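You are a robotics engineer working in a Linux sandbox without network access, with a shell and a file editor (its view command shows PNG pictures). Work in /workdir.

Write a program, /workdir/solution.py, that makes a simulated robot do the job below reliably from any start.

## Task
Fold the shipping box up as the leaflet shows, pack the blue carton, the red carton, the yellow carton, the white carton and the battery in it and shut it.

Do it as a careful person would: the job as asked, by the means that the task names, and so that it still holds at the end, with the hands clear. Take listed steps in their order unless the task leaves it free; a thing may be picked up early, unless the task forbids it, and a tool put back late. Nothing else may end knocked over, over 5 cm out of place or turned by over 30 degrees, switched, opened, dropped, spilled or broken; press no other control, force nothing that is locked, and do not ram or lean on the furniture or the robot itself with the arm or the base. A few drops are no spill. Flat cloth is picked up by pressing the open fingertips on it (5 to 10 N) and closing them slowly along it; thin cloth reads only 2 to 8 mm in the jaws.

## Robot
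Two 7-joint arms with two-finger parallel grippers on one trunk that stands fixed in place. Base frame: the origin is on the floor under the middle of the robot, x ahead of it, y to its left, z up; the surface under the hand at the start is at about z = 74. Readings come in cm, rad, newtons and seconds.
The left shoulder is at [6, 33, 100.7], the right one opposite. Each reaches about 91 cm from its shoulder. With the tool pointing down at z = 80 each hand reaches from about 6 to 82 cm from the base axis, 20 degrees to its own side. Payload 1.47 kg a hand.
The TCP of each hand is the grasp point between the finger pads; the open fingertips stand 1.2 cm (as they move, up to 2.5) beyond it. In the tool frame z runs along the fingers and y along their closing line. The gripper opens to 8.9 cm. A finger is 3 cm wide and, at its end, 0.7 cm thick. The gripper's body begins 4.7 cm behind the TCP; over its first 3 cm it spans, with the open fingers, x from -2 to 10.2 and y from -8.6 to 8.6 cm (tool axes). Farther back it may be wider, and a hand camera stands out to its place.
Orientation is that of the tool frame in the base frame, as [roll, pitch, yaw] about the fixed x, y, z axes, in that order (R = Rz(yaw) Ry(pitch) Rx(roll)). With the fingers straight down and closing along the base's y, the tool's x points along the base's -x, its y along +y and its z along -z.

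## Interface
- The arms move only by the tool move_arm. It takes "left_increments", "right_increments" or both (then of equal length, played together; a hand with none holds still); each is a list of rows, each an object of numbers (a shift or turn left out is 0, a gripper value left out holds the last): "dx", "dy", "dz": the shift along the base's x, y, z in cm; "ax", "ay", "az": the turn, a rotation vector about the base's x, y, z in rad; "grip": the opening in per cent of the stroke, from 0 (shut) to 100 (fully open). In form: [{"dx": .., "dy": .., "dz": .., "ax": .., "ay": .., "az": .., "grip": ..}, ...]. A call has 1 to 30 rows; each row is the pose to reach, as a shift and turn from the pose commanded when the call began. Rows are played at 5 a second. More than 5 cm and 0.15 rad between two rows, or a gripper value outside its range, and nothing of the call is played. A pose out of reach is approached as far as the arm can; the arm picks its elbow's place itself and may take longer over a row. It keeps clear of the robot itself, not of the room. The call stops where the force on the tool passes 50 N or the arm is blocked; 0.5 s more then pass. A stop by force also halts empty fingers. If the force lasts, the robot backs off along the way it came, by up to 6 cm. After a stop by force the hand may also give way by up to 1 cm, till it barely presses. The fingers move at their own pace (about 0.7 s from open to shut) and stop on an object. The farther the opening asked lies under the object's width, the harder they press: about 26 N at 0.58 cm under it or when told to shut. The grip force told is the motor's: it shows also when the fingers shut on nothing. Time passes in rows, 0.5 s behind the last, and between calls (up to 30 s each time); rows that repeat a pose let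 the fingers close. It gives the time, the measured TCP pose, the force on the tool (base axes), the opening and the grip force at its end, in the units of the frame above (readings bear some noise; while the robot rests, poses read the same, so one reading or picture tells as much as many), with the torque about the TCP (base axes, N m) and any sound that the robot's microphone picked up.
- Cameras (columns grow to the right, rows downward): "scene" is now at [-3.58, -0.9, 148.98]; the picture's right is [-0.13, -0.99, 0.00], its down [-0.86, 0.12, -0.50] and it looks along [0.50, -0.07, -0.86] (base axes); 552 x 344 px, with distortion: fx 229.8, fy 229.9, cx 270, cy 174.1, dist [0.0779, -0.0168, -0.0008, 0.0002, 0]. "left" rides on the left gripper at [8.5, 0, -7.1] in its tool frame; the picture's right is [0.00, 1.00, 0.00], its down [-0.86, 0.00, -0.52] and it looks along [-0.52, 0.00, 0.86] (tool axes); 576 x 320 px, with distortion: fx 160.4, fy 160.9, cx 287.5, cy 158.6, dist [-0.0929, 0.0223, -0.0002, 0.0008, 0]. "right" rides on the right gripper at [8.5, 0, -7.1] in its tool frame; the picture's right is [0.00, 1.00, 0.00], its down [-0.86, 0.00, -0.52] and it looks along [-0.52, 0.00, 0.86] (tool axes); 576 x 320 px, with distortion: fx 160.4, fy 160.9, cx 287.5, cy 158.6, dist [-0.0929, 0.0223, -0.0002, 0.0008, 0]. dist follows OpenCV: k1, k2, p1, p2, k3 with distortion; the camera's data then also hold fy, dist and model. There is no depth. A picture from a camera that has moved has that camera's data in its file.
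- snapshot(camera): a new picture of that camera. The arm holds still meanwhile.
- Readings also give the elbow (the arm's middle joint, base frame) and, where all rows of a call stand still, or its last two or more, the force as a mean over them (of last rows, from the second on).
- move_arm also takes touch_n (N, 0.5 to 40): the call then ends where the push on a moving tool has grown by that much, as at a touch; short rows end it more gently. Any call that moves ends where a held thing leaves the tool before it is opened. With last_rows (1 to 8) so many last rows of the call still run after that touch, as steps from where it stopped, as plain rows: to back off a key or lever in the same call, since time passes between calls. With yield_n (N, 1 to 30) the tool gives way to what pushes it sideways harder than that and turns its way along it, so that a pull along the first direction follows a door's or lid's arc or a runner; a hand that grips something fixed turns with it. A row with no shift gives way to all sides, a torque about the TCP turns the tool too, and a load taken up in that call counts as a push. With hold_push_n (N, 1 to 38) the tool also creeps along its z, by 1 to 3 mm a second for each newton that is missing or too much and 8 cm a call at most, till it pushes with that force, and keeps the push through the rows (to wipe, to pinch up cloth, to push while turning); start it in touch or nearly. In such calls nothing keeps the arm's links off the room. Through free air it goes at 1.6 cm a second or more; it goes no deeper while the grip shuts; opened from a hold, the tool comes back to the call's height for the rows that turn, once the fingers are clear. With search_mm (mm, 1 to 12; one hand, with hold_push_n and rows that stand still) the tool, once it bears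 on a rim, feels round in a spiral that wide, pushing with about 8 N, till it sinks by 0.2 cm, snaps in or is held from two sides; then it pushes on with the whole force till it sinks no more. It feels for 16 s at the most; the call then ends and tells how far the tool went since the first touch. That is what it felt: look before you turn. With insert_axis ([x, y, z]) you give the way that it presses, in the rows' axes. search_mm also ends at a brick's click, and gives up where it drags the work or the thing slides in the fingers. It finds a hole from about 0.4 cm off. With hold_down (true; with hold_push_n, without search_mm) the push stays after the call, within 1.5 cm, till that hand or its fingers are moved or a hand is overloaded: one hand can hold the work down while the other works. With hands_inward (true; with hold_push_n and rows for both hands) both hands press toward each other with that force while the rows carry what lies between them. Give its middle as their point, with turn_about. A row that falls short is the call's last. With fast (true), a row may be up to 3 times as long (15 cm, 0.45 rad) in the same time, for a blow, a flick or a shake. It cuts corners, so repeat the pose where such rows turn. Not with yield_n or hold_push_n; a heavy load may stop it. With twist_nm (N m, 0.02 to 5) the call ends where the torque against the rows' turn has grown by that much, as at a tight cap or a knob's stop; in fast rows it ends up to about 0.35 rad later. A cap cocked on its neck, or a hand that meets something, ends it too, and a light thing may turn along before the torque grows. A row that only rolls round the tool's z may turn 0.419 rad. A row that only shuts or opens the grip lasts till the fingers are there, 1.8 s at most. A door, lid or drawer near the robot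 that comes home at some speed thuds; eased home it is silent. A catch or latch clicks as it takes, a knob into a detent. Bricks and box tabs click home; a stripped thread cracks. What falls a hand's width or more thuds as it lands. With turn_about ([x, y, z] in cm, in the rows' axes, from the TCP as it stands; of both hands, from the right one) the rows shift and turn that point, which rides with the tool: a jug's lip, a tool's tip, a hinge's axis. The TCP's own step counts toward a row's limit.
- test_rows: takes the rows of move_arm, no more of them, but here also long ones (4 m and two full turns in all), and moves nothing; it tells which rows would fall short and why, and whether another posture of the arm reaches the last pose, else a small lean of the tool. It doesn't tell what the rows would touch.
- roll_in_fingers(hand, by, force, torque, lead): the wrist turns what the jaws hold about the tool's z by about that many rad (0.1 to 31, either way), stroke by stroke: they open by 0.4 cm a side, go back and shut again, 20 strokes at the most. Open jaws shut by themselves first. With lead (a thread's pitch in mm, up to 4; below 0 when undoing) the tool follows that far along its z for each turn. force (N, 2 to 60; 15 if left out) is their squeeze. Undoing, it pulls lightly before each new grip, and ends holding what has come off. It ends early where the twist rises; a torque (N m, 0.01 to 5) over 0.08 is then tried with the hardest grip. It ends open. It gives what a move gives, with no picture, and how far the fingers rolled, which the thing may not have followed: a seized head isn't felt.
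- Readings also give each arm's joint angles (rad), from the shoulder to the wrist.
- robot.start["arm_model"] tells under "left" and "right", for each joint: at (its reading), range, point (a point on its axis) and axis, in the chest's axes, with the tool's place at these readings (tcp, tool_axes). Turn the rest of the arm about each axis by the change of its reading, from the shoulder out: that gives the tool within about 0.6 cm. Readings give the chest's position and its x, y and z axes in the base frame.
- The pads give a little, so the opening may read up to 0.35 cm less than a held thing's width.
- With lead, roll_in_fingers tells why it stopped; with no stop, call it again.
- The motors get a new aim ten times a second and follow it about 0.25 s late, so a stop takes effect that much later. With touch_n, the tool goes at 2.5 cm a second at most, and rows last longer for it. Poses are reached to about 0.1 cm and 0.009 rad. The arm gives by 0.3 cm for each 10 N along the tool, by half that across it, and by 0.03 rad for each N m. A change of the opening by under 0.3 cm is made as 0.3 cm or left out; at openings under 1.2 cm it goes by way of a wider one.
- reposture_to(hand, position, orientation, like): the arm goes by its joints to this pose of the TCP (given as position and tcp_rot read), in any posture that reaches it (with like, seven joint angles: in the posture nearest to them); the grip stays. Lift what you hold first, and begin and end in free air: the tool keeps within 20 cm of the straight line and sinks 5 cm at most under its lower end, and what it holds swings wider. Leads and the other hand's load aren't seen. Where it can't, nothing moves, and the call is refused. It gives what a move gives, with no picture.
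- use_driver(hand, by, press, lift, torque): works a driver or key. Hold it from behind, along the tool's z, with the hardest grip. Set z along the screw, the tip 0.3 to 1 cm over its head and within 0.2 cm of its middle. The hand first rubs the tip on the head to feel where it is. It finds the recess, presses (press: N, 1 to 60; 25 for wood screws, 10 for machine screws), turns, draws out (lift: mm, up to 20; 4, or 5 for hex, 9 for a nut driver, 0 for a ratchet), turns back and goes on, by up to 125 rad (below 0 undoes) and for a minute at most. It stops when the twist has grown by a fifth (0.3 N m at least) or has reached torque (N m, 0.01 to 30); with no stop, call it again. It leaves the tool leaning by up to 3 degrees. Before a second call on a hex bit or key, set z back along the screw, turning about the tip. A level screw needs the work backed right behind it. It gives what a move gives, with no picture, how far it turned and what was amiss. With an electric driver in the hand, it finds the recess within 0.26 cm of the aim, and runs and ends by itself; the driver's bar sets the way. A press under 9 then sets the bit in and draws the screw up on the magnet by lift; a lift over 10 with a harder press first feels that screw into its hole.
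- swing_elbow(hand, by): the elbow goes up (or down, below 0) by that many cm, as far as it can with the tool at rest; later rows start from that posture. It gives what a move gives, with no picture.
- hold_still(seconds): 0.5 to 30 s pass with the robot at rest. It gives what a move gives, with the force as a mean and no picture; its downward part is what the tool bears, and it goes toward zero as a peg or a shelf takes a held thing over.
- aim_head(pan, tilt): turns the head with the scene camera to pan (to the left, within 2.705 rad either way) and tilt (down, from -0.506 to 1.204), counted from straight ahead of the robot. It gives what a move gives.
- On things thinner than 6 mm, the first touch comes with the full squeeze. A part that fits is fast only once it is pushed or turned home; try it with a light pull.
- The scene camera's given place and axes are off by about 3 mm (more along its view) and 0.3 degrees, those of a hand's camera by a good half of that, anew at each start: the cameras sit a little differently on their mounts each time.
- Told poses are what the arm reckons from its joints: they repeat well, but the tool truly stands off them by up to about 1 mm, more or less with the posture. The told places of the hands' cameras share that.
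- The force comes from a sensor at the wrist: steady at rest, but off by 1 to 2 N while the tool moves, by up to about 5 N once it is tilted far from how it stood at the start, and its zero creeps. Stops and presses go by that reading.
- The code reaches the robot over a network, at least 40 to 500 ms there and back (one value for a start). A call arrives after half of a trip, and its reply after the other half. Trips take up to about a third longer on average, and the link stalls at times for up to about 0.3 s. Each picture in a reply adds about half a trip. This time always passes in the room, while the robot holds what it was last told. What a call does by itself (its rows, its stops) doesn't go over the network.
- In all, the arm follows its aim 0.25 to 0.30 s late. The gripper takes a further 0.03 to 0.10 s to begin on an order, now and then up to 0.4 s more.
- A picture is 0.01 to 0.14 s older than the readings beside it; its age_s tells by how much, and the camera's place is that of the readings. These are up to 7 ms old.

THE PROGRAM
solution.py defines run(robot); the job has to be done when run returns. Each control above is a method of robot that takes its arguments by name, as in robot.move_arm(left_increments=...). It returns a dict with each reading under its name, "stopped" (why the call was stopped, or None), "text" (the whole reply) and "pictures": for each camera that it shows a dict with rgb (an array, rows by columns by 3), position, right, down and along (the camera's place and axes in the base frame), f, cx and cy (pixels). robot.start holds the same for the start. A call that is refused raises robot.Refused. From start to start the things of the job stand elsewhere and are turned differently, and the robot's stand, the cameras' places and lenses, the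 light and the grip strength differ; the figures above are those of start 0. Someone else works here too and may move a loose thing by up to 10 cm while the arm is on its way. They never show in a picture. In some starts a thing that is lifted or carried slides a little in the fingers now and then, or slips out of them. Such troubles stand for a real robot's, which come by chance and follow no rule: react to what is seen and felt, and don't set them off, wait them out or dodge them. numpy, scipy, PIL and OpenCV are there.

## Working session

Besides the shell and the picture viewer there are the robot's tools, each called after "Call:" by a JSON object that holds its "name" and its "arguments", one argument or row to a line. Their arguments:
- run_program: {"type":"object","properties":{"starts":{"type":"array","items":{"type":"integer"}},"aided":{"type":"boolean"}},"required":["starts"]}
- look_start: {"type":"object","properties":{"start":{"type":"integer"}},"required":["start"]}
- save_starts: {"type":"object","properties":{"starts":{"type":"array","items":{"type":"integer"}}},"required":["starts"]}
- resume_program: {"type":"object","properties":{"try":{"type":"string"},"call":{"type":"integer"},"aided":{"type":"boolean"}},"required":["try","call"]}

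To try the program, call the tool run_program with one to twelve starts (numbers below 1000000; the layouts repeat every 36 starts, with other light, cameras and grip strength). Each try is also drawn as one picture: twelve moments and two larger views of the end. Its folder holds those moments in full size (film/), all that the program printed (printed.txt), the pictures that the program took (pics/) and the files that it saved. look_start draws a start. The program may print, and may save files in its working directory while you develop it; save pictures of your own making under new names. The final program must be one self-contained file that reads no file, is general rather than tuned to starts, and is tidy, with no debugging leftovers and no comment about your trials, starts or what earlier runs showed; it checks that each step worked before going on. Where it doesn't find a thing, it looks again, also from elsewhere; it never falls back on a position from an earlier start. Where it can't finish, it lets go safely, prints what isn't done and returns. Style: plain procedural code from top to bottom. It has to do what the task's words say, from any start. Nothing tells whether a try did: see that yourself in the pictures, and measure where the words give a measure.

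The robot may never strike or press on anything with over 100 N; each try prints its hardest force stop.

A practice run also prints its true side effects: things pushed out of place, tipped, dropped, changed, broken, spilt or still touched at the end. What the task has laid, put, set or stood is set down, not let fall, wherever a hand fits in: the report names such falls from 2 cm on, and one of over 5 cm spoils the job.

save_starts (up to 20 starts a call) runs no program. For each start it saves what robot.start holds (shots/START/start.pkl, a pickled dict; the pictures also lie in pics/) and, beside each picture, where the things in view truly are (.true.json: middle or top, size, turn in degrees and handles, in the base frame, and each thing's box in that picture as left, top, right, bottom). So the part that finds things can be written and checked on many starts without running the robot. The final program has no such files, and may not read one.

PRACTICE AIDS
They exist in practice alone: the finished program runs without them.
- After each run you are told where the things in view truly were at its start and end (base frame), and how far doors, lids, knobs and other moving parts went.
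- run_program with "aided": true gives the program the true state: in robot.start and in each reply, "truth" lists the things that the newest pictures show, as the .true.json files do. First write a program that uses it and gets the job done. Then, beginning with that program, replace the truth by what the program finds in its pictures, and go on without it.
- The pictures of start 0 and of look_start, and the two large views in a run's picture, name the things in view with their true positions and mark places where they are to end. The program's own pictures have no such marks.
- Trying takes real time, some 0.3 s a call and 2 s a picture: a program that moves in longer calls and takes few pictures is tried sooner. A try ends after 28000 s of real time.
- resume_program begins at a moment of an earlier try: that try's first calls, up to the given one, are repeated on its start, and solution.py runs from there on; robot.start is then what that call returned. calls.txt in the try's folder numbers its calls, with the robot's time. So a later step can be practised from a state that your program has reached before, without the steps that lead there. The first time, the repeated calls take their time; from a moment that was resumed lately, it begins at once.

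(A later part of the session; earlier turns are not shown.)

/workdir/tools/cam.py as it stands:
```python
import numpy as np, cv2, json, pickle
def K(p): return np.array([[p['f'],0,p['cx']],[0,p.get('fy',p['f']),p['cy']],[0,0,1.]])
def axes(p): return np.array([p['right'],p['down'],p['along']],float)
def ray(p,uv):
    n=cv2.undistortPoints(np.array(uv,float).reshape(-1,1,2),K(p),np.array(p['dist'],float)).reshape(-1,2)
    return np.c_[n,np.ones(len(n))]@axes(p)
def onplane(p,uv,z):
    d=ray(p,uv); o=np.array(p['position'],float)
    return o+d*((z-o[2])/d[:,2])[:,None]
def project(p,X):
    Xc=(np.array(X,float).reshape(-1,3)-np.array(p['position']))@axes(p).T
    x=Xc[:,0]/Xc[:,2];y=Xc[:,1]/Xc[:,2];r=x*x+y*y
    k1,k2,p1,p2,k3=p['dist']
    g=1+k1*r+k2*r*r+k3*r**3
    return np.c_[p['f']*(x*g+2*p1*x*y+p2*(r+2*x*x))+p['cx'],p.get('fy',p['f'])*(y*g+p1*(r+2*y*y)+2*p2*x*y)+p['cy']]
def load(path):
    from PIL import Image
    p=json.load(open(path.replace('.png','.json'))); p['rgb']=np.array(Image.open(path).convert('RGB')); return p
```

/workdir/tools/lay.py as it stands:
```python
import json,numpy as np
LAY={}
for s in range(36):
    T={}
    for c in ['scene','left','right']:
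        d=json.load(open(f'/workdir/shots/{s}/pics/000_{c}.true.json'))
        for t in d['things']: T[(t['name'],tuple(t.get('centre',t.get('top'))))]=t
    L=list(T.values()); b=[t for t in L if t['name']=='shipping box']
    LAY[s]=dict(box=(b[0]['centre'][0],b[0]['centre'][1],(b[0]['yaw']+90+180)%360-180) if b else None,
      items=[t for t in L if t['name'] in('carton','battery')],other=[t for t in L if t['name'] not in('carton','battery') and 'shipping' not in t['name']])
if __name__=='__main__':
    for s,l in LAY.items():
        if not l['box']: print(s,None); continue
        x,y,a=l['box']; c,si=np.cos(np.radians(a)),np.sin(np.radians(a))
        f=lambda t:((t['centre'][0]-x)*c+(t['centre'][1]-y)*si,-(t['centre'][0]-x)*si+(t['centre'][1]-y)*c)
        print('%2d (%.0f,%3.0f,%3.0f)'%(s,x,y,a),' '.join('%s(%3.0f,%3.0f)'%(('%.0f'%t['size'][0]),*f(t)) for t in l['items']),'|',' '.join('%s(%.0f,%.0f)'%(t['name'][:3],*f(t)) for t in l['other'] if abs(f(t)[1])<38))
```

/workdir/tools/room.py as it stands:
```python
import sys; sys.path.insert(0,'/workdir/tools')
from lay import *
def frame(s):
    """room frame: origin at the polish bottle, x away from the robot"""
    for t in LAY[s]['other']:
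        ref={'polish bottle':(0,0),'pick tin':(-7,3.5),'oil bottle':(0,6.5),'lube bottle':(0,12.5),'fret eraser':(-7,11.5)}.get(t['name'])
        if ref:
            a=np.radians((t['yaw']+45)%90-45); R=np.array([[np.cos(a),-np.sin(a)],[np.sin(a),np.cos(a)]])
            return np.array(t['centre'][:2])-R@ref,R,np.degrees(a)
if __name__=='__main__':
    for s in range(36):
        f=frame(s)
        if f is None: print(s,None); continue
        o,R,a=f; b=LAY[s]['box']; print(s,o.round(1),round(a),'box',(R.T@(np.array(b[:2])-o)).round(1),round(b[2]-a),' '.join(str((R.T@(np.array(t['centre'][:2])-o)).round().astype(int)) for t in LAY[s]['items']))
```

```bash
cd /workdir && python3 tools/lay.py; cat tools/kin.py; cat tools/sil.py | head -60; cat exp.py; cat shots/26/pics/000_scene.true.json | head -c 5000
```

```text
 0 (50, -1,-20) 9( -5,-31) 9(-24, 20) 6( -4,-19) 5(  8, 35) 5(  7, 23) | pol(-23,32)
 1 (39, -0, 15) 9( 14,-33) 9( -0, 19) 6( -1,-28) 5( 29, 17) 5( 21, 17) | pol(8,31) oil(10,37) dus(24,31)
 2 (41, -1, 28) 9(-20,-18) 9( 14, 18) 6( 21,-22) 5( 30, 17) 5(  7, 33) | pol(16,34) dus(32,31)
 3 (48, -8, -9) 9( 11,-17) 9(-10, 25) 6( -2,-21) 5( 11, 24) 5( 19, 21) | 
 4 (50,  6, -6) 9( -9,-25) 9( -6, 19) 6(  6,-21) 5(  9, 21) 5( 20, 21) | pol(-15,30)
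 5 (58, -2,  2) 9( 25,-25) 9(  1, 24) 6(  6,-24) 5(  5, 32) 5( 15, 20) | 
 6 (49,  8,-10) 9( 22,-26) 9(  1, 25) 6( -1,-22) 5( 11, 33) 5( 12, 18) | pol(-11,38)
 7 (50,  9, 29) 9(-17,-13) 9( 19, 26) 6( -4,-20) 5( 12, 20) 5(  3, 26) | pol(14,36)
 8 (44,  0,  2) 9(-13,-31) 9( -2, 18) 6( -0,-19) 5(  5, 31) 5( 15, 26) | pol(-3,37)
 9 (56,  6,-20) 9( 32,-10) 9(-10, 20) 6( 21,-17) 5(-17, 26) 5(  3, 19) | pol(-19,31) pic(-27,32) oil(-21,37)
10 (52, -1,-20) 9( -3,-20) 9( 17, 23) 6( 38,  1) 5( 26, 26) 5(  3, 26) | pol(-15,35) pic(-23,36)
11 (58, -2, -1) 9( -7,-19) 9(-13, 19) 6(  9,-20) 5(-11, 28) 5( 14, 18) | 
12 (45,  8, -3) 9( 10,-27) 9( -3, 18) 6( 28,-19) 5( 22, 23) 5( -5, 27) | pol(-3,34) pic(-10,37)
13 (54,-14, 15) 9( -0,-28) 9( 29, 17) 6(  8,-19) 5(  5, 36) 5( 18, 26) | 
14 (52, -3,-18) 9(  5,-22) 9(-11, 20) 6( -8,-26) 5(-19, 26) 5(  8, 21) | pol(-20,35)
15 (54,  9, 21) 9(-13,-19) 9( 31, 18) 6(  3,-24) 5( 18, 20) 5(  9, 29) | pol(10,37)
16 (61,-20, -8) 9(-11,-19) 9( -6, 25) 6(  5,-18) 5( -3, 36) 5(  7, 30) | 
17 (51,  6,-12) 9(  5,-24) 9( -2, 19) 6( 18,-26) 5( -7, 25) 5( 11, 21) | pol(-14,29) pic(-21,31)
18 (57, -4,-28) 9( 16,-30) 9(-18, 15) 6(  4,-24) 5(  1, 21) 5(  3, 29) | pol(-19,30) pic(-27,30)
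19 (57,  8, -9) 9( -3,-21) 9(-20, 26) 6( 11,-18) 5( 16, 29) 5(  9, 21) | pol(-14,37)
20 (45,-12,-10) 9( -4,-24) 9( -8, 23) 6(  8,-22) 5( 11, 32) 5( 16, 17) | pol(-12,37)
21 (47,  8,-20) 9(  0,-29) 9(-20, 12) 6( 12,-24) 5( -6, 23) 5( 12, 28) | 
22 (46, -0, 19) 9(  2,-21) 9( -5, 32) 6(-13,-24) 5( 12, 27) 5( 24, 17) | pol(5,37)
23 (49, -4,  1) 9( -8,-18) 9(-10, 26) 6( 20,-23) 5(  4, 27) 5(  3, 20) | 
24 (50,-12,  2) 9( -3,-22) 9(-12, 22) 6(-14,-19) 5( 10, 22) 5(  2, 21) | 
25 (51, -5,-39) 9(  7,-22) 9(-10, 21) 6( 32,-16) 5(  2, 22) 5(-26, 15) | pol(-29,24)
26 (43, -6, -5) 9( 22,-19) 9( -6, 24) 6( 10,-20) 5(  5, 30) 5( 20, 36) | 
27 (46, -1, -3) 9( -3,-27) 9( -2, 27) 6( 11,-26) 5( 13, 19) 5( 11, 25) | pol(-4,37)
28 (58,  0,  1) 9(  8,-21) 9( -0, 26) 6( -1,-28) 5(  6, 21) 5( 22, 20) | pol(-3,37)
29 (46,  4, -9) 9(  5,-26) 9( -8, 19) 6( -7,-21) 5( 20, 25) 5( 10, 18) | pol(-8,37)
30 (46, -5, -1) 9(  2,-22) 9(-10, 21) 6( 14,-19) 5(  1, 25) 5( 12, 27) | pol(-8,37)
31 (48, -5, 19) 9(  1,-28) 9( -6, 26) 6(  9,-20) 5( 30, 28) 5(  7, 28) | 
32 (45,-10, 15) 9(  2,-19) 9( -4, 28) 6( 16,-27) 5(  6, 20) 5( 11, 27) | 
33 (56, -8, 16) 9( 20,-27) 9( -6, 23) 6(  6,-22) 5( 13, 20) 5(  2, 19) | 
34 (50,  6,-34) 9(  1,-29) 9( -3, 32) 6( 16,-20) 5( -4, 20) 5(-21, -0) | pol(-29,23)
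35 (56,  6,-32) 9(  7,-22) 9(-20, 19) 6( 31,-13) 5(-13, 23) 5(  0, 26) | pol(-24,27) oil(-28,32) pic(-32,26)
import numpy as np, pickle
from scipy.spatial.transform import Rotation as Rot
def rodr(a,t):
    K=np.array([[0,-a[2],a[1]],[a[2],0,-a[0]],[-a[1],a[0],0]]); return np.eye(3)+np.sin(t)*K+(1-np.cos(t))*K@K
class Arm:
    def __init__(s,m):
        s.q0=np.array(m['at']); s.lo,s.hi=np.array(m['range']).T; s.P=np.array(m['point'])+[0,0,100.7]
        s.A=np.array(m['axis']); s.A/=np.linalg.norm(s.A,axis=1)[:,None]
        s.t=np.array(m['tcp'])+[0,0,100.7]; s.R=Rot.from_matrix(np.array(m['tool_axes']).T).as_matrix()
    def fk(s,q):
        R=np.eye(3);t=np.zeros(3);P=[];A=[]
        for i in range(7):
            P.append(R@s.P[i]+t);A.append(R@s.A[i])
            Ri=rodr(s.A[i],q[i]-s.q0[i]); t=t+R@(s.P[i]-Ri@s.P[i]); R=R@Ri
        return R@s.t+t,R@s.R,np.array(P),np.array(A)
    def ik(s,p,R,q,it=60,mid=0.0):
        q=np.array(q,float)
        for k in range(it):
            t,Rr,P,A=s.fk(q); e=np.r_[(p-t)/30,Rot.from_matrix(R@Rr.T).as_rotvec()]
            if np.abs(e).max()<1e-3: break
            J=np.r_[np.cross(A,t-P).T/30,A.T]
            free=np.ones(7)
            for _ in range(3):
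                Jf=J*free; dq=Jf.T@np.linalg.solve(Jf@Jf.T+1e-3*np.eye(6),e)
                bad=((q<=s.lo+1e-6)&(dq<0))|((q>=s.hi-1e-6)&(dq>0))
                if not bad.any(): break
                free[bad]=0
            q=np.clip(q+dq*min(1,0.3/max(1e-9,np.abs(dq).max())),s.lo,s.hi)
        return q,np.linalg.norm(e[:3])*30,np.linalg.norm(e[3:])
_d=pickle.load(open('/workdir/shots/0/start.pkl','rb'))
ARM={h:Arm(_d['arm_model'][h]) for h in ('left','right')}
if __name__=='__main__':
    np.set_printoptions(precision=2,suppress=True,linewidth=200)
    print(ARM['right'].fk([1.536,0.091,-1.129,2.166,0.101,0.941,-1.222])[:3])
    for s in range(36):
        d=pickle.load(open(f'/workdir/shots/{s}/start.pkl','rb'))
        print(s,*[(np.array(d[h+'_position']).round().astype(int).tolist(),np.array(d[h+'_tcp_rot']).round(1).tolist(),np.array(d[h+'_joint angles']).round(1).tolist()) for h in ARM])
import sys,glob; sys.path.insert(0,'tools')
from cam import *
from PIL import Image
fs=sorted(glob.glob('runs/017_start0/pics/*left.png'))[-6:]
sc=22; tiles=[]
for i,f in enumerate(fs):
    p=load(f)
    A,Z=np.meshgrid(np.arange(-12*sc,12*sc)/sc,np.arange(-24*sc,4*sc)/sc)
    P=np.stack([48+A,-12.05+(0 if i<3 else 0.5)+0*A,85.05-Z],-1)
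    uv=project(p,P.reshape(-1,3)).reshape(A.shape+(2,)).astype(np.float32)
    im=cv2.remap(p['rgb'],uv[...,0],uv[...,1],cv2.INTER_CUBIC)
    im=(255*(im/255.)**0.6).astype(np.uint8)
    for k in range(-12,13,2): cv2.line(im,((k+12)*sc,0),((k+12)*sc,999),(0,255,255) if k else (255,0,0),1); cv2.putText(im,str(k),((k+12)*sc+2,12),0,0.4,(0,0,255))
    for k in range(-24,5,2): cv2.line(im,(0,(k+24)*sc),(999,(k+24)*sc),(0,255,255) if k else (255,0,0),1); cv2.putText(im,str(k),(2,(k+24)*sc-2),0,0.4,(0,0,255))
    tiles.append(im)
Image.fromarray(np.vstack([np.hstack(tiles[:3]),np.hstack(tiles[3:])])).save('view/a.png')
ITEMS=[(-1,(63.1,-27.7),95,3,0.3,-5.4,'u'),(1,(39.1,17.5),117,3,0.3,5.4,'u'),(-1,(50.7,-27.2),-70,2.4,0.85,0,'v'),(1,(50.8,23.1),-21,2.7,-3.0,0,'v'),(1,(65.8,28.1),-55,2.6,4.65,0,'v')]
def tag(t): S['robot'].tag=t; print('==',t)
def run(robot):
  try:
    begin(robot); setbox((44.0,-6.2),-5.7); S['grip']['left']=0
    if type(robot).__name__=='Fake': home(); grip_front(1); move({'right':aside(-1)})
    tag('back'); back(-1); a=ANG.get('back wall',42); tag('flap'); flap(-1,a,112); tag('wingR'); wing(-1,a,102,28)
    tag('swap'); move({'right':tip((4,-20,18),lean(-90,25,180))}); leave(1); grip_front2(-1); look('scene')
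    tag('wingL'); move({'left':tip((8,22,20),lean(90,35,180))}); wing(1,a)
    tag('leave'); move({'left':tip((2,22,16),lean(0,0))})
    p,R=S['cmd']['right']; move({'right':[(p,R,35),(p,R,35),(p+Z*8,R,35),tip((2,-22,16),lean(0,0))]}); look('scene','packing',True)
    for s,c,yaw,w,u,v,al in ITEMS:
        tag('pack%s'%w); pack(s,c,yaw,w,u,v,al); move({HAND[s]:tip((2,22*s,14),lean(0,0))})
    look('scene','packed',True)
    tag('shut'); shut_wings()
  except SystemExit: pass
{"time_s": 0.0, "things": [{"name": "shipping box", "centre": [42.8, -6.5, 74.1], "size": [18.3, 14.3, 0.3], "yaw": -95.0, "tilt": 0, "foot_top_z": [74.0, 74.3], "box": [248, 169, 295, 200]}, {"name": "carton", "centre": [63.1, -27.7, 75.0], "size": [8.8, 3.0, 2.1], "yaw": 95.0, "tilt": 0, "foot_top_z": [74.0, 76.1], "box": [301, 136, 322, 147]}, {"name": "shipping box inside", "top": [42.9, -6.5, 74.3], "size": [15.6, 10.6], "yaw": -95.0}, {"name": "carton", "centre": [39.1, 17.5, 75.0], "size": [8.8, 3.0, 2.1], "yaw": 117.0, "tilt": 0, "foot_top_z": [74.0, 76.1], "box": [197, 187, 223, 207]}, {"name": "carton", "centre": [50.7, -27.2, 74.9], "size": [5.8, 2.4, 1.8], "yaw": -70.0, "tilt": 0, "foot_top_z": [74.0, 75.8], "box": [309, 158, 324, 169]}, {"name": "carton", "centre": [50.8, 23.1, 75.0], "size": [5.2, 2.7, 2.0], "yaw": -21.0, "tilt": 0, "foot_top_z": [74.0, 76.0], "box": [191, 166, 204, 180]}, {"name": "battery", "centre": [65.8, 28.1, 74.8], "size": [4.8, 2.6, 1.7], "yaw": -55.0, "tilt": 0, "foot_top_z": [74.0, 75.7], "box": [182, 142, 194, 152]}, {"name": "polish bottle", "centre": [39.2, 32.0, 78.4], "size": [3.2, 3.2, 8.8], "yaw": -90.0, "tilt": 0, "foot_top_z": [74.0, 82.8], "box": [159, 188, 176, 206]}, {"name": "shipping box right back ear", "centre": [51.3, -18.9, 74.1], "handles":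 [[53.3, -18.6, 74.1]], "moves": "turns", "axis": [-0.09, -1.0, 0.0], "pivot": [48.6, -18.7, 74.1], "now": 0.0, "shut_open": [90.0, 0.0], "box": [292, 159, 302, 169]}, {"name": "duster", "centre": [54.8, 36.1, 76.0], "corners": [[48.1, 42.0, 74.2], [56.3, 26.8, 75.3], [64.6, 37.1, 75.7], [60.0, 44.0, 74.1]], "top_z": 79.7, "own_corners": [[48.4, 43.3, 76.8], [53.5, 35.3, 74.1], [51.8, 30.9, 75.9], [60.0, 44.0, 74.1]], "lies_open": 0.26, "box": [142, 149, 190, 184]}, {"name": "shipping box right lid wing", "centre": [60.7, -18.6, 74.1], "handles": [[61.7, -20.1, 74.1]], "moves": "turns", "axis": [-1.0, 0.09, 0.0], "pivot": [60.6, -16.8, 74.1], "now": 0.0, "shut_open": [90.0, 0.0], "box": [288, 139, 298, 159]}, {"name": "oil bottle", "centre": [39.2, 38.5, 77.8], "size": [2.6, 2.6, 7.6], "yaw": -90.0, "tilt": 0, "foot_top_z": [74.0, 81.6], "box": [141, 192, 157, 207]}, {"name": "shipping box left side", "centre": [43.8, 5.0, 74.1], "moves": "turns", "axis": [1.0, -0.09, 0.0], "pivot": [43.6, 2.6, 74.1], "now": 0.0, "shut_open": [90.0, 0.0], "box": [235, 170, 249, 200]}, {"name": "shipping box left back ear", "centre": [53.3, 4.1, 74.1], "handles": [[55.2, 3.0, 74.1]], "moves": "turns", "axis": [-0.09, -1.0, 0.0], "pivot": [50.6, 4.5, 74.1], "now": 0.0, "shut_open": [90.0, 0.0], "box": [238, 160, 248, 171]}, {"name": "shipping box right side", "centre": [41.8, -18.1, 74.1], "moves": "turns", "axis": [-1.0, 0.09, 0.0], "pivot": [42.0, -15.6, 74.1], "now": 0.0, "shut_open": [90.0, 0.0], "box": [292, 169, 307, 199]}, {"name": "pick tin", "centre": [32.2, 35.5, 75.4], "size": [4.2, 4.2, 2.8], "yaw": -90.0, "tilt": 0, "foot_top_z": [74.0, 76.8], "box": [149, 212, 165, 225]}]}
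```

View /workdir/view/leaflet.png

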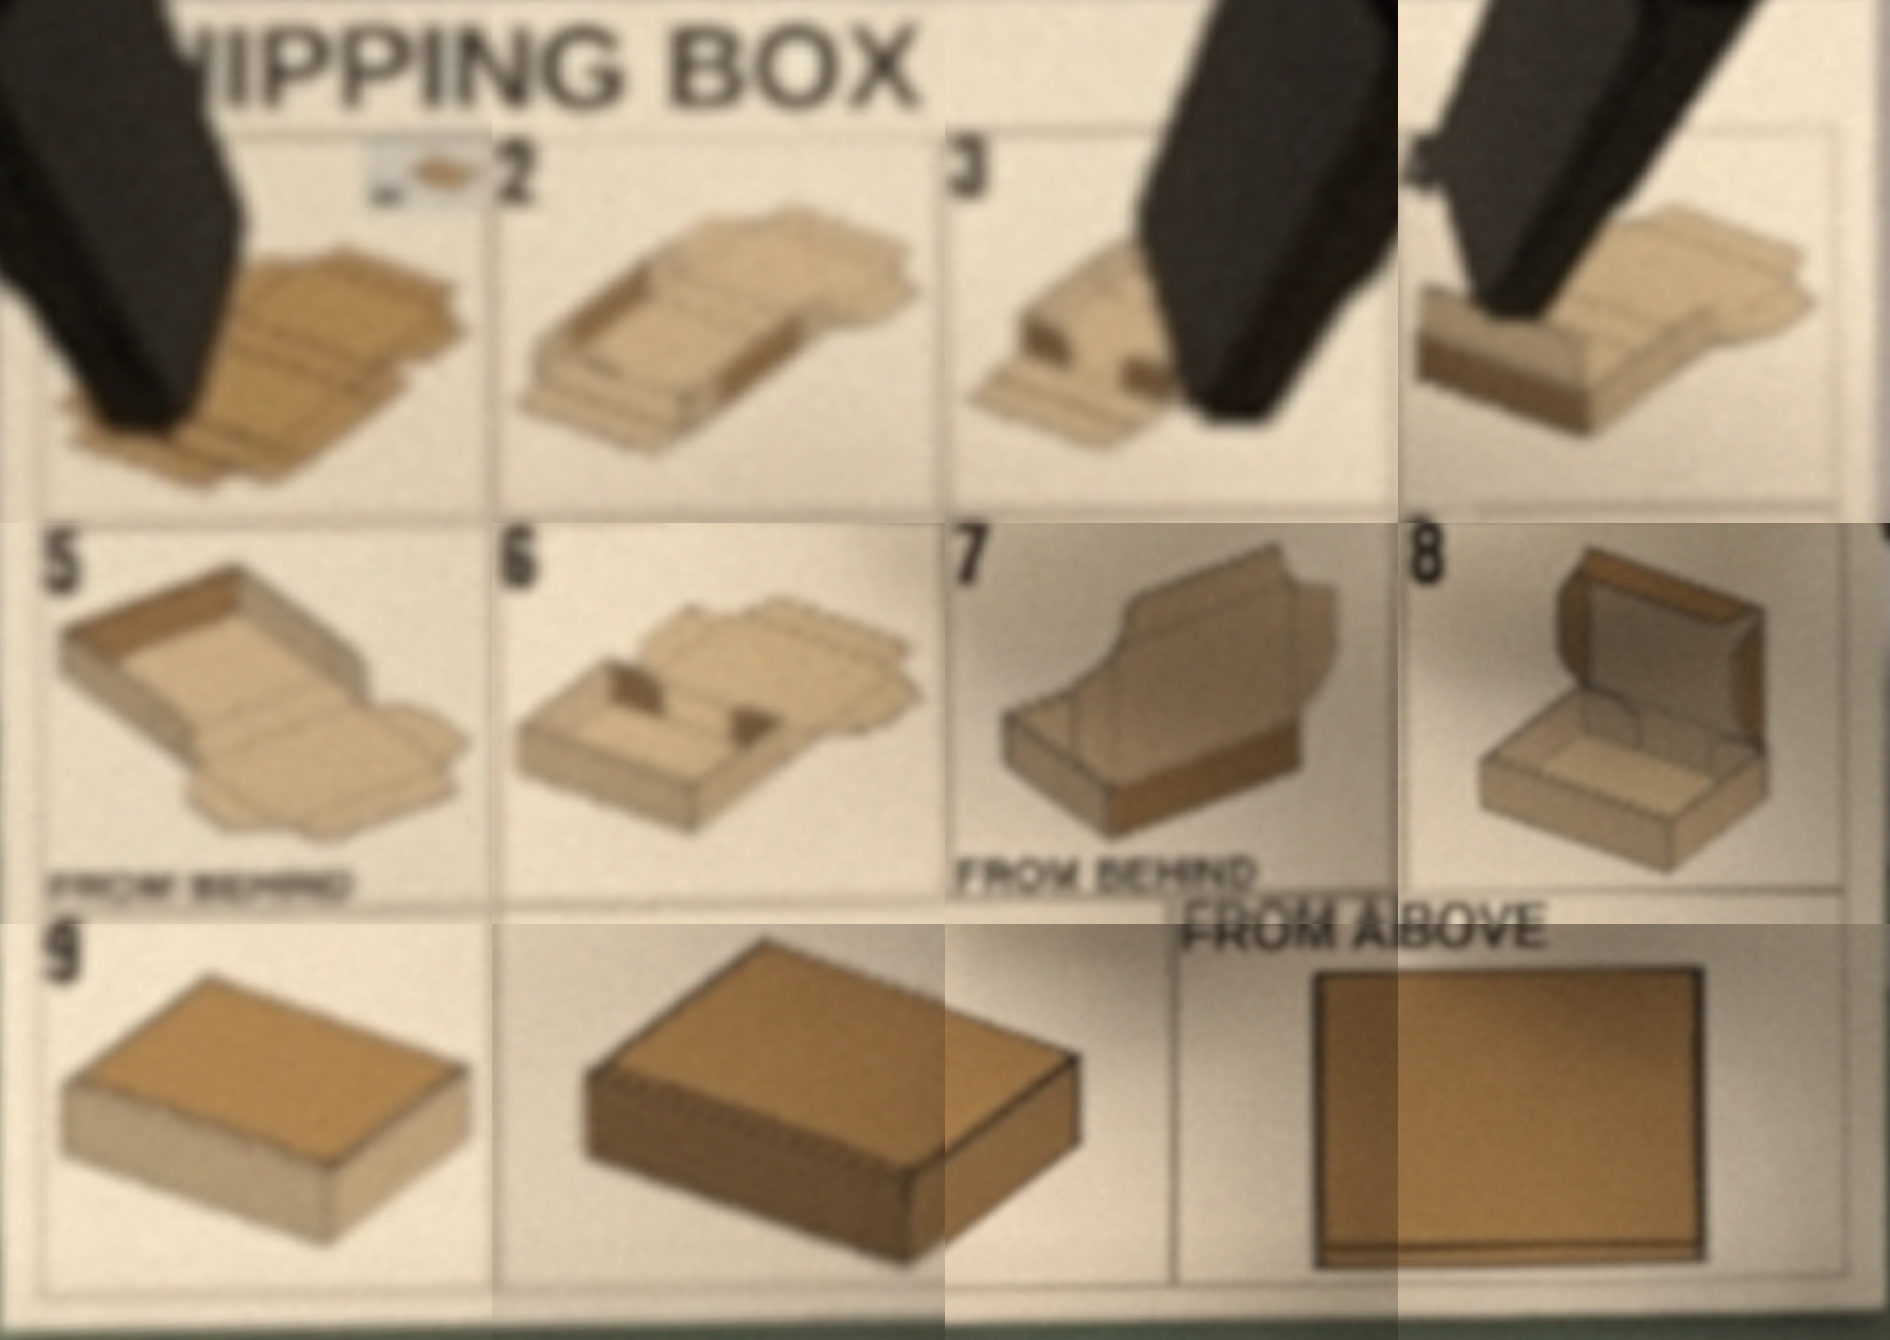

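```bash
cd /workdir && ls runs/042_start26 runs/042_start26/film; ls view; cat tools/mont.py; cat tools/p.sh; python3 tools/mont.py view/m.png 3 1 shots/{0,3,5,10,11,16,21,28,34}/pics/000_scene.png
```

```text
runs/042_start26:
calls.txt
film
film.png
pics
printed.txt
solution.py

runs/042_start26/film:
00_454s.png
01_454s.png
02_461s.png
03_466s.png
04_468s.png
05_470s.png
06_472s.png
07_474s.png
08_475s.png
09_485s.png
10_491s.png
11_492s.png
a.png
b.png
blank.png
c.png
leaflet.png
import sys
from PIL import Image
# mont.py out cols scale [r] files
out,cols,sc=sys.argv[1],int(sys.argv[2]),float(sys.argv[3]); fs=sys.argv[4:]
rot=fs[0]=='r'
if rot: fs=fs[1:]
ims=[Image.open(f).convert('RGB') for f in fs]
ims=[m.rotate(180) if rot and 'scene' not in f else m for m,f in zip(ims,fs)]
ims=[m.resize((int(m.width*sc),int(m.height*sc)),Image.LANCZOS) for m in ims]
W=max(m.width for m in ims);H=max(m.height for m in ims)
o=Image.new('RGB',(W*cols,H*((len(ims)+cols-1)//cols)))
from PIL import ImageDraw
for i,m in enumerate(ims):
    ImageDraw.Draw(m).text((3,3),fs[i].split('/')[-1],fill=(255,255,0))
    o.paste(m,((i%cols)*W,(i//cols)*H))
o.save(out)
#!/bin/bash
d=$(ls -d /workdir/runs/*/ | tail -1); cut -c1-${1:-120} $d/printed.txt
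```

View /workdir/view/m.png

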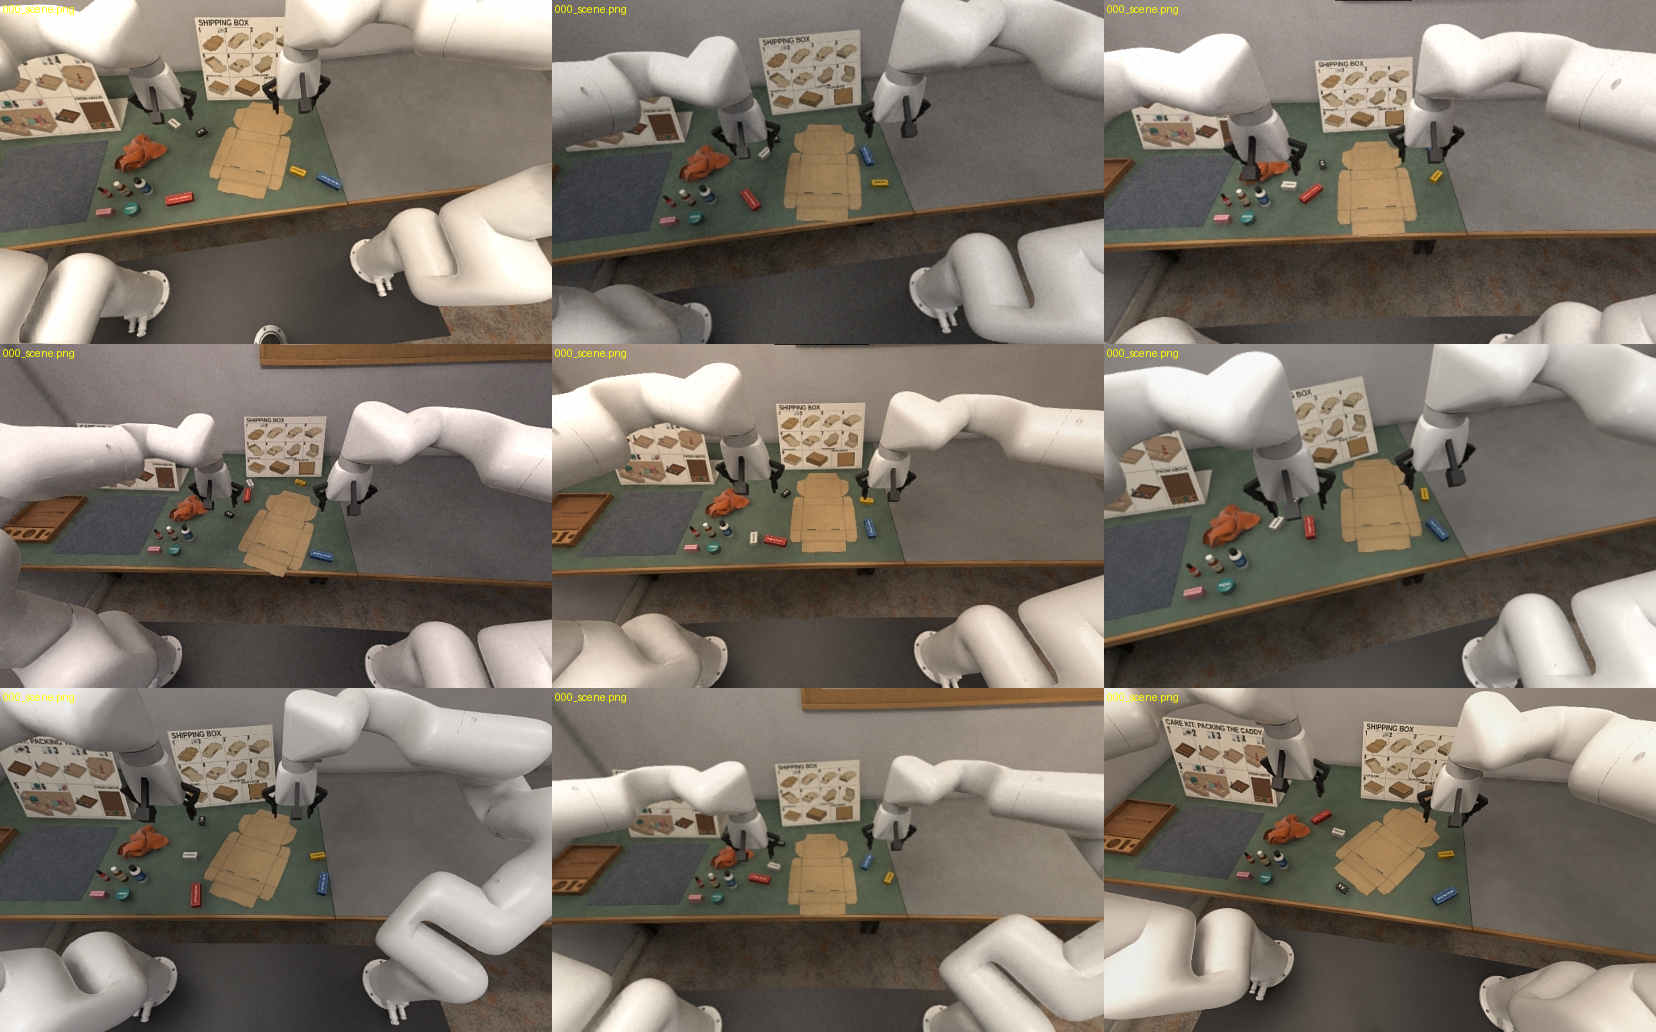

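View /workdir/runs/042_start26/film.png

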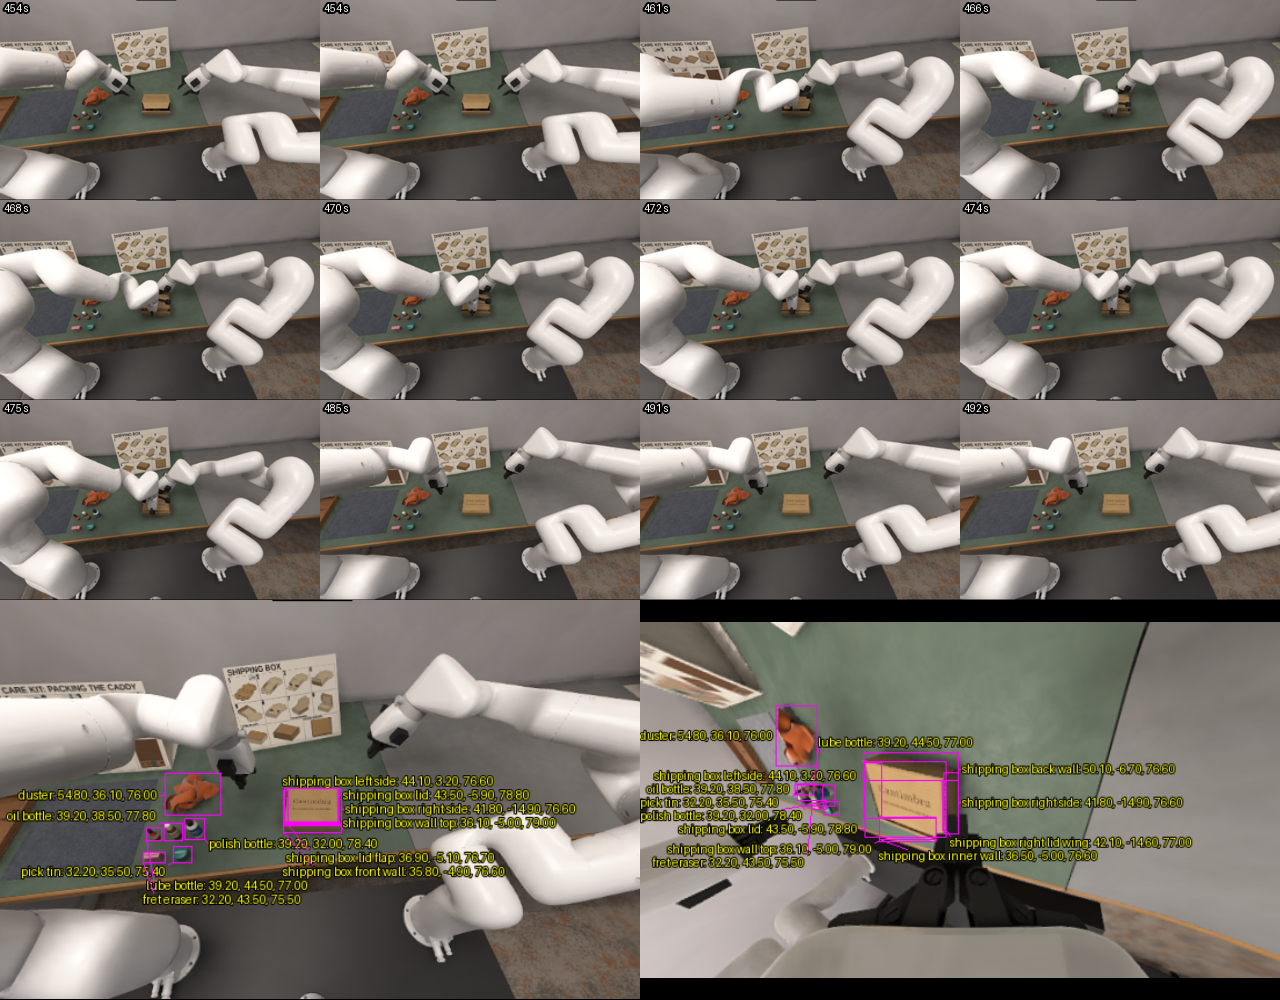

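```bash
cd /workdir && cat > /tmp/a.py <<'E'
import sys; sys.path.insert(0,'tools')
from room import *
import pickle,cv2
half=np.array([(-17.3,0),(-17.6,3.4),(-17.6,6.7),(-17.3,8.6),(-12.85,9.2),(-12.85,12.9),(-10.8,13.85),(10.5,13.85),(12.45,12.9),(12.45,9),(13.1,10.2),(14.5,11.4),(17.2,12.8),(23.2,12.8),(24.7,8.9),(25.25,8.2),(29.5,7.2)])
out=np.r_[half,half[::-1]*[1,-1]].astype(np.float32)
sizes=set();zs=set()
for s,l in LAY.items():
    x,y,a=l['box']; R=np.array([[np.cos(np.radians(a)),-np.sin(np.radians(a))],[np.sin(np.radians(a)),np.cos(np.radians(a))]])
    o,_,ra=frame(s); txt=''
    for t in l['items']:
        sizes.add(tuple(t['size'])); zs.add(t['foot_top_z'][0])
        b=np.radians(t['yaw']); e=np.array([np.cos(b),np.sin(b)]); n=np.array([-e[1],e[0]])
        P=np.array([np.array(t['centre'][:2])+e*i*t['size'][0]/2+n*j*t['size'][1]/2 for i in np.linspace(-1,1,7) for j in (-1,1)]); Q=(P-[x,y])@R
        d=[-cv2.pointPolygonTest(out,tuple(map(float,q)),True) for q in Q]; k=np.argmin(d)
        pol=np.linalg.norm(np.array(t['centre'][:2])-o)
        if d[k]<3.2: txt+=' d%.1f@(%.0f,%.0f)'%(d[k],*Q[k])
        if pol<13: txt+=' POL%.1f'%pol
    st=pickle.load(open(f'shots/{s}/start.pkl','rb'))
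    print(s,'box %.0f %.0f %.0f'%(x,y,a),'edge %.1f'%(o[0]-13.3),'room yaw %.0f'%ra,'head',st['head pan, tilt'] if 'head pan, tilt' in st else '',txt)
print(sizes,zs); print(st.keys())
E
python3 /tmp/a.py; cat runs/042_start26/calls.txt | tail -5; ls runs/042_start26/pics | head; cat runs/042_start26/pics/$(ls runs/042_start26/pics | grep json | head -1)
```

```text
0 box 50 -1 -20 edge 25.9 room yaw 0 head [-0.134, 1.044]  POL12.4 d1.8@(-4,-16)
1 box 39 -0 15 edge 25.9 room yaw 0 head [-0.168, 1.004]  d1.6@(-3,15) d3.1@(23,16)
2 box 41 -1 28 edge 25.9 room yaw 0 head [-0.082, 0.984]  d1.0@(11,15) POL9.4
3 box 48 -8 -9 edge 30.9 room yaw 0 head [-0.134, 0.942]  d1.8@(10,-16)
4 box 50 6 -6 edge 25.9 room yaw 0 head [0.183, 0.956]  d0.4@(-5,14)
5 box 58 -2 2 edge 40.9 room yaw 0 head [-0.033, 0.833]  POL10.1
6 box 49 8 -10 edge 30.9 room yaw 0 head [0.152, 0.929] 
7 box 50 9 29 edge 30.9 room yaw 0 head [0.201, 0.96]  d0.1@(-16,-9) POL11.2
8 box 44 0 2 edge 25.9 room yaw 0 head [-0.11, 1.018]  d0.5@(-5,14) d2.7@(1,-17) POL10.3
9 box 56 6 -20 edge 35.9 room yaw 0 head [0.031, 0.874]  d2.3@(31,-9) d2.5@(-7,16) d2.0@(19,-15) POL5.3 d2.7@(4,17)
10 box 52 -1 -20 edge 35.9 room yaw 0 head [0.033, 0.866]  d1.7@(-2,-16)
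11 box 58 -2 -1 edge 35.9 room yaw 0 head [-0.023, 0.904]  d1.3@(-12,15) d3.1@(8,-17) POL11.0
12 box 45 8 -3 edge 30.9 room yaw 0 head [0.264, 0.935]  d0.2@(-6,14) POL7.1
13 box 54 -14 15 edge 30.9 room yaw 0 head [-0.042, 0.853]  d2.2@(25,14) d2.7@(6,-17) POL8.2
14 box 52 -3 -18 edge 30.9 room yaw 0 head [-0.108, 0.988]  POL9.4
15 box 54 9 21 edge 35.9 room yaw 0 head [0.096, 0.878]  d0.9@(-12,-14) POL8.3
16 box 61 -20 -8 edge 35.9 room yaw 0 head [-0.241, 0.878]  d1.6@(-8,-15) d2.6@(3,-16)
17 box 51 6 -12 edge 30.9 room yaw 0 head [0.199, 0.944]  d3.1@(-6,17) POL7.9
18 box 57 -4 -28 edge 40.9 room yaw 0 head [-0.115, 0.883]  d0.9@(-14,13)
19 box 57 8 -9 edge 35.9 room yaw 0 head [0.339, 0.901]  d1.4@(12,-15)
20 box 45 -12 -10 edge 25.9 room yaw 0 head [-0.19, 0.977]  d2.3@(19,15)
229 481.4 s move_arm
230 484.7 s move_arm
231 485.1 s snapshot
232 491.1 s hold_still
233 491.4 s snapshot
260_scene.json
260_scene.png
262_scene.json
262_scene.png
264_scene.json
264_scene.png
266_scene.json
266_scene.png
268_scene.json
268_scene.png
{"position": [-3.12, -0.85, 149.47], "right": [-0.1189, -0.9929, 0.0], "down": [-0.8203, 0.0982, -0.5635], "along": [0.5595, -0.067, -0.8261], "f": 216.4, "cx": 270.0, "cy": 174.1, "fy": 216.5, "dist": [0.0779, -0.0168, -0.0008, 0.0002, 0], "model": "radial", "age_s": 0.026}Traceback (most recent call last):
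  File "/tmp/a.py", line 9, in <module>
    o,_,ra=frame(s); txt=''
    ^^^^^^
TypeError: cannot unpack non-iterable NoneType object
```

```bash
cd /workdir && sed -i 's/o,_,ra=frame(s); txt/o,_,ra=frame(s) or (np.array([39.2,47.]),0,99); txt/' /tmp/a.py && python3 /tmp/a.py | tail -18; python3 tools/room.py | cut -c1-150; python3 - <<'E'
import sys; sys.path.insert(0,'tools')
from lay import *
for t in LAY[26]['other']+LAY[9]['other']: print(t)
E
```

```text
20 box 45 -12 -10 edge 25.9 room yaw 0 head [-0.19, 0.977]  d2.3@(19,15)
21 box 47 8 -20 edge 25.9 room yaw 99 head [0.014, 0.979]  d2.5@(-18,11)
22 box 46 -0 19 edge 25.9 room yaw 0 head [0.129, 0.96]  POL11.7 POL12.7 d1.7@(23,14)
23 box 49 -4 1 edge 25.9 room yaw 99 head [0.15, 1.002]  d2.5@(-10,-16)
24 box 50 -12 2 edge 30.9 room yaw 0 head [-0.166, 1.0] 
25 box 51 -5 -39 edge 30.9 room yaw 0 head [-0.042, 0.937]  d3.1@(8,-17) POL10.1
26 box 43 -6 -5 edge 25.9 room yaw 0 head [-0.119, 0.972]  d2.0@(23,-15) d2.9@(10,-17)
27 box 46 -1 -3 edge 30.9 room yaw 0 head [-0.145, 0.963]  POL11.0
28 box 58 0 1 edge 40.9 room yaw 0 head [0.0, 0.827]  POL11.0
29 box 46 4 -9 edge 30.9 room yaw 0 head [0.028, 0.941]  d1.1@(-6,15) d1.4@(10,15)
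30 box 46 -5 -1 edge 25.9 room yaw 0 head [0.017, 0.972] 
31 box 48 -5 19 edge 25.9 room yaw 0 head [-0.007, 0.988]  d2.9@(8,-17)
32 box 45 -10 15 edge 25.9 room yaw 0 head [0.056, 1.007]  d0.7@(2,-15)
33 box 56 -8 16 edge 35.9 room yaw 0 head [-0.059, 0.864]  d2.6@(3,16)
34 box 50 6 -34 edge 25.9 room yaw 0 head [0.155, 0.986]  d2.9@(-5,17) d1.9@(-19,-3)
35 box 56 6 -32 edge 35.9 room yaw 0 head [0.164, 0.895]  POL8.6 POL12.5
{(4.8, 2.6, 1.7), (5.8, 2.4, 1.8), (5.2, 2.7, 2.0), (8.8, 3.0, 2.1)} {74.0}
dict_keys(['stopped', 'text', 't', 'left_position', 'left_tcp_rot', 'left_force', 'left_ft_torque', 'left_finger_gap', 'left_gripper_force', 'left_joint angles', 'left_elbow', 'right_position', 'right_tcp_rot', 'right_force', 'right_ft_torque', 'right_finger_gap', 'right_gripper_force', 'right_joint angles', 'right_elbow', 'chest position', 'chest axes', 'head pan, tilt', 'pictures', 'arm_model'])
0 [39.2 37. ] 0 box [ 10.4 -37.7] -20 [ -5 -64] [ -5 -11] [  0 -54] [30 -7] [ 24 -18]
1 [39.2 32. ] 0 box [  0.  -32.3] 15 [ 22 -61] [ -5 -14] [  6 -60] [24 -9] [ 16 -10]
2 [39.2 37. ] 0 box [  1.7 -38.1] 28 [ -7 -63] [  5 -16] [ 30 -48] [ 20 -10] [-8 -6]
3 [44.2 32. ] 0 box [  4.  -40.1] -9 [ 12 -59] [ -2 -14] [ -2 -60] [ 19 -18] [ 26 -22]
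4 [39.2 37. ] 0 box [ 11.3 -31.5] -6 [  0 -55] [  8 -12] [ 15 -54] [ 23 -12] [ 34 -13]
5 [54.2 37. ] 0 box [  3.5 -39.4] 2 [ 29 -63] [  3 -16] [ 10 -63] [ 7 -7] [ 18 -18]
6 [44.2 47. ] 0 box [  4.6 -39.3] -10 [ 22 -68] [ 10 -14] [  0 -61] [22 -9] [ 19 -23]
7 [44.2 47. ] 0 box [  5.4 -37.8] 29 [ -3 -58] [ 9 -6] [ 11 -57] [  6 -14] [ -5 -14]
8 [39.2 37. ] 0 box [  4.5 -37. ] 2 [ -7 -68] [  2 -19] [  5 -56] [ 8 -6] [ 18 -11]
9 [49.2 42. ] 0 box [  7.2 -35.8] -20 [ 34 -56] [  5 -14] [ 21 -59] [ 0 -5] [ 17 -19]
10 [49.2 37. ] 0 box [  2.5 -38. ] -20 [ -7 -56] [ 27 -22] [ 38 -50] [ 36 -23] [ 14 -15]
11 [49.2 37. ] 0 box [  8.3 -38.7] -1 [  1 -58] [ -4 -19] [ 17 -59] [ -3 -11] [ 22 -21]
12 [44.2 42. ] 0 box [  1.1 -33.8] -3 [ 10 -61] [ -1 -16] [ 28 -55] [ 24 -12] [-3 -7]
13 [44.2 27. ] 0 box [ 10.3 -41.2] 15 [ 17 -68] [ 34 -17] [ 23 -57] [ 6 -5] [ 21 -12]
14 [44.2 37. ] 0 box [  7.7 -39.6] -18 [  6 -62] [  3 -17] [ -8 -62] [-2 -9] [ 21 -22]
15 [49.2 47. ] 0 box [  4.3 -38.3] 21 [ -2 -61] [ 27 -10] [ 15 -59] [ 14 -14] [ 2 -8]
16 [49.2 27. ] 0 box [ 11.9 -46.6] -8 [ -2 -64] [  9 -21] [ 15 -65] [ 14 -11] [ 23 -18]
17 [44.2 37. ] 0 box [  7.2 -31.4] -12 [  8 -56] [  9 -12] [ 19 -60] [ 6 -5] [ 23 -14]
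18 [54.2 32. ] 0 box [  2.6 -35.6] -28 [  3 -69] [ -6 -14] [ -5 -59] [ 13 -18] [ 19 -11]
19 [49.2 47. ] 0 box [  7.8 -39. ] -9 [  1 -59] [ -8 -11] [ 16 -58] [ 28 -13] [ 20 -20]
20 [39.2 27. ] 0 box [  5.5 -38.8] -10 [ -2 -61] [  2 -15] [  9 -62] [ 22 -10] [ 25 -25]
21 None
22 [39.2 37. ] 0 box [  7.3 -37.1] 19 [ 16 -56] [-8 -9] [  3 -64] [10 -8] [ 24 -13]
23 None
24 [44.2 27. ] 0 box [  5.5 -38.6] 2 [  4 -60] [ -7 -17] [ -8 -58] [ 15 -16] [  7 -18]
25 [44.2 32. ] 0 box [  6.8 -37. ] -39 [ -1 -58] [ 12 -15] [ 21 -69] [ 22 -21] [-4 -9]
26 [39.2 32. ] 0 box [  3.6 -38.5] -5 [ 24 -60] [  0 -14] [ 12 -59] [12 -9] [27 -4]
27 [44.2 37. ] 0 box [  1.6 -37.6] -3 [ -3 -64] [  0 -11] [ 11 -64] [ 15 -19] [ 14 -13]
28 [54.2 37. ] 0 box [  3.7 -37. ] 1 [ 12 -57] [  3 -11] [  3 -65] [ 10 -16] [ 25 -16]
29 [44.2 42. ] 0 box [  2.2 -38.2] -9 [  3 -65] [ -3 -18] [ -8 -58] [ 26 -16] [ 15 -22]
30 [39.2 32. ] 0 box [  6.9 -37.1] -1 [  8 -59] [ -3 -16] [ 21 -56] [  9 -12] [ 19 -11]
31 [39.2 37. ] 0 box [  8.6 -41.8] 19 [ 18 -68] [ -6 -19] [ 23 -58] [28 -6] [  6 -13]
32 [39.2 32. ] 0 box [  6.  -41.6] 15 [ 13 -60] [ -5 -16] [ 28 -64] [  6 -21] [  9 -13]
33 [49.2 32. ] 0 box [  7.2 -40.2] 16 [ 34 -60] [ -5 -20] [ 19 -60] [ 15 -18] [  4 -21]
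34 [39.2 42. ] 0 box [ 11.1 -35.7] -34 [ -4 -60] [26 -7] [ 14 -61] [ 19 -17] [ -7 -24]
35 [49.2 42. ] 0 box [  6.5 -35.7] -32 [  1 -58] [ 0 -9] [ 26 -64] [  8 -10] [ 20 -14]
{'name': 'polish bottle', 'centre': [39.2, 32.0, 78.4], 'size': [3.2, 3.2, 8.8], 'yaw': -90.0, 'tilt': 0, 'foot_top_z': [74.0, 82.8], 'box': [751, -251, 1317, -21]}
{'name': 'duster', 'centre': [54.8, 36.1, 76.0], 'corners': [[48.1, 42.0, 74.2], [56.3, 26.8, 75.3], [64.6, 37.1, 75.7], [60.0, 44.0, 74.1]], 'top_z': 79.7, 'own_corners': [[48.4, 43.3, 76.8], [53.5, 35.3, 74.1], [51.8, 30.9, 75.9], [60.0, 44.0, 74.1]], 'lies_open': 0.26, 'box': [521, 25, 905, 155]}
{'name': 'oil bottle', 'centre': [39.2, 38.5, 77.8], 'size': [2.6, 2.6, 7.6], 'yaw': -90.0, 'tilt': 0, 'foot_top_z': [74.0, 81.6], 'box': [935, -162, 1254, -68]}
{'name': 'pick tin', 'centre': [32.2, 35.5, 75.4], 'size': [4.2, 4.2, 2.8], 'yaw': -90.0, 'tilt': 0, 'foot_top_z': [74.0, 76.8], 'box': [1256, -422, 1446, -284]}
{'name': 'polish bottle', 'centre': [49.2, 42.0, 78.4], 'size': [3.2, 3.2, 8.8], 'yaw': -90.0, 'tilt': 0, 'foot_top_z': [74.0, 82.8], 'box': [679, 127, 1010, 169]}
{'name': 'pick tin', 'centre': [42.2, 45.5, 75.4], 'size': [4.2, 4.2, 2.8], 'yaw': -90.0, 'tilt': 0, 'foot_top_z': [74.0, 76.8], 'box': [789, 75, 1048, 122]}
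{'name': 'oil bottle', 'centre': [49.2, 48.5, 77.8], 'size': [2.6, 2.6, 7.6], 'yaw': -90.0, 'tilt': 0, 'foot_top_z': [74.0, 81.6], 'box': [757, 127, 1093, 163]}
```

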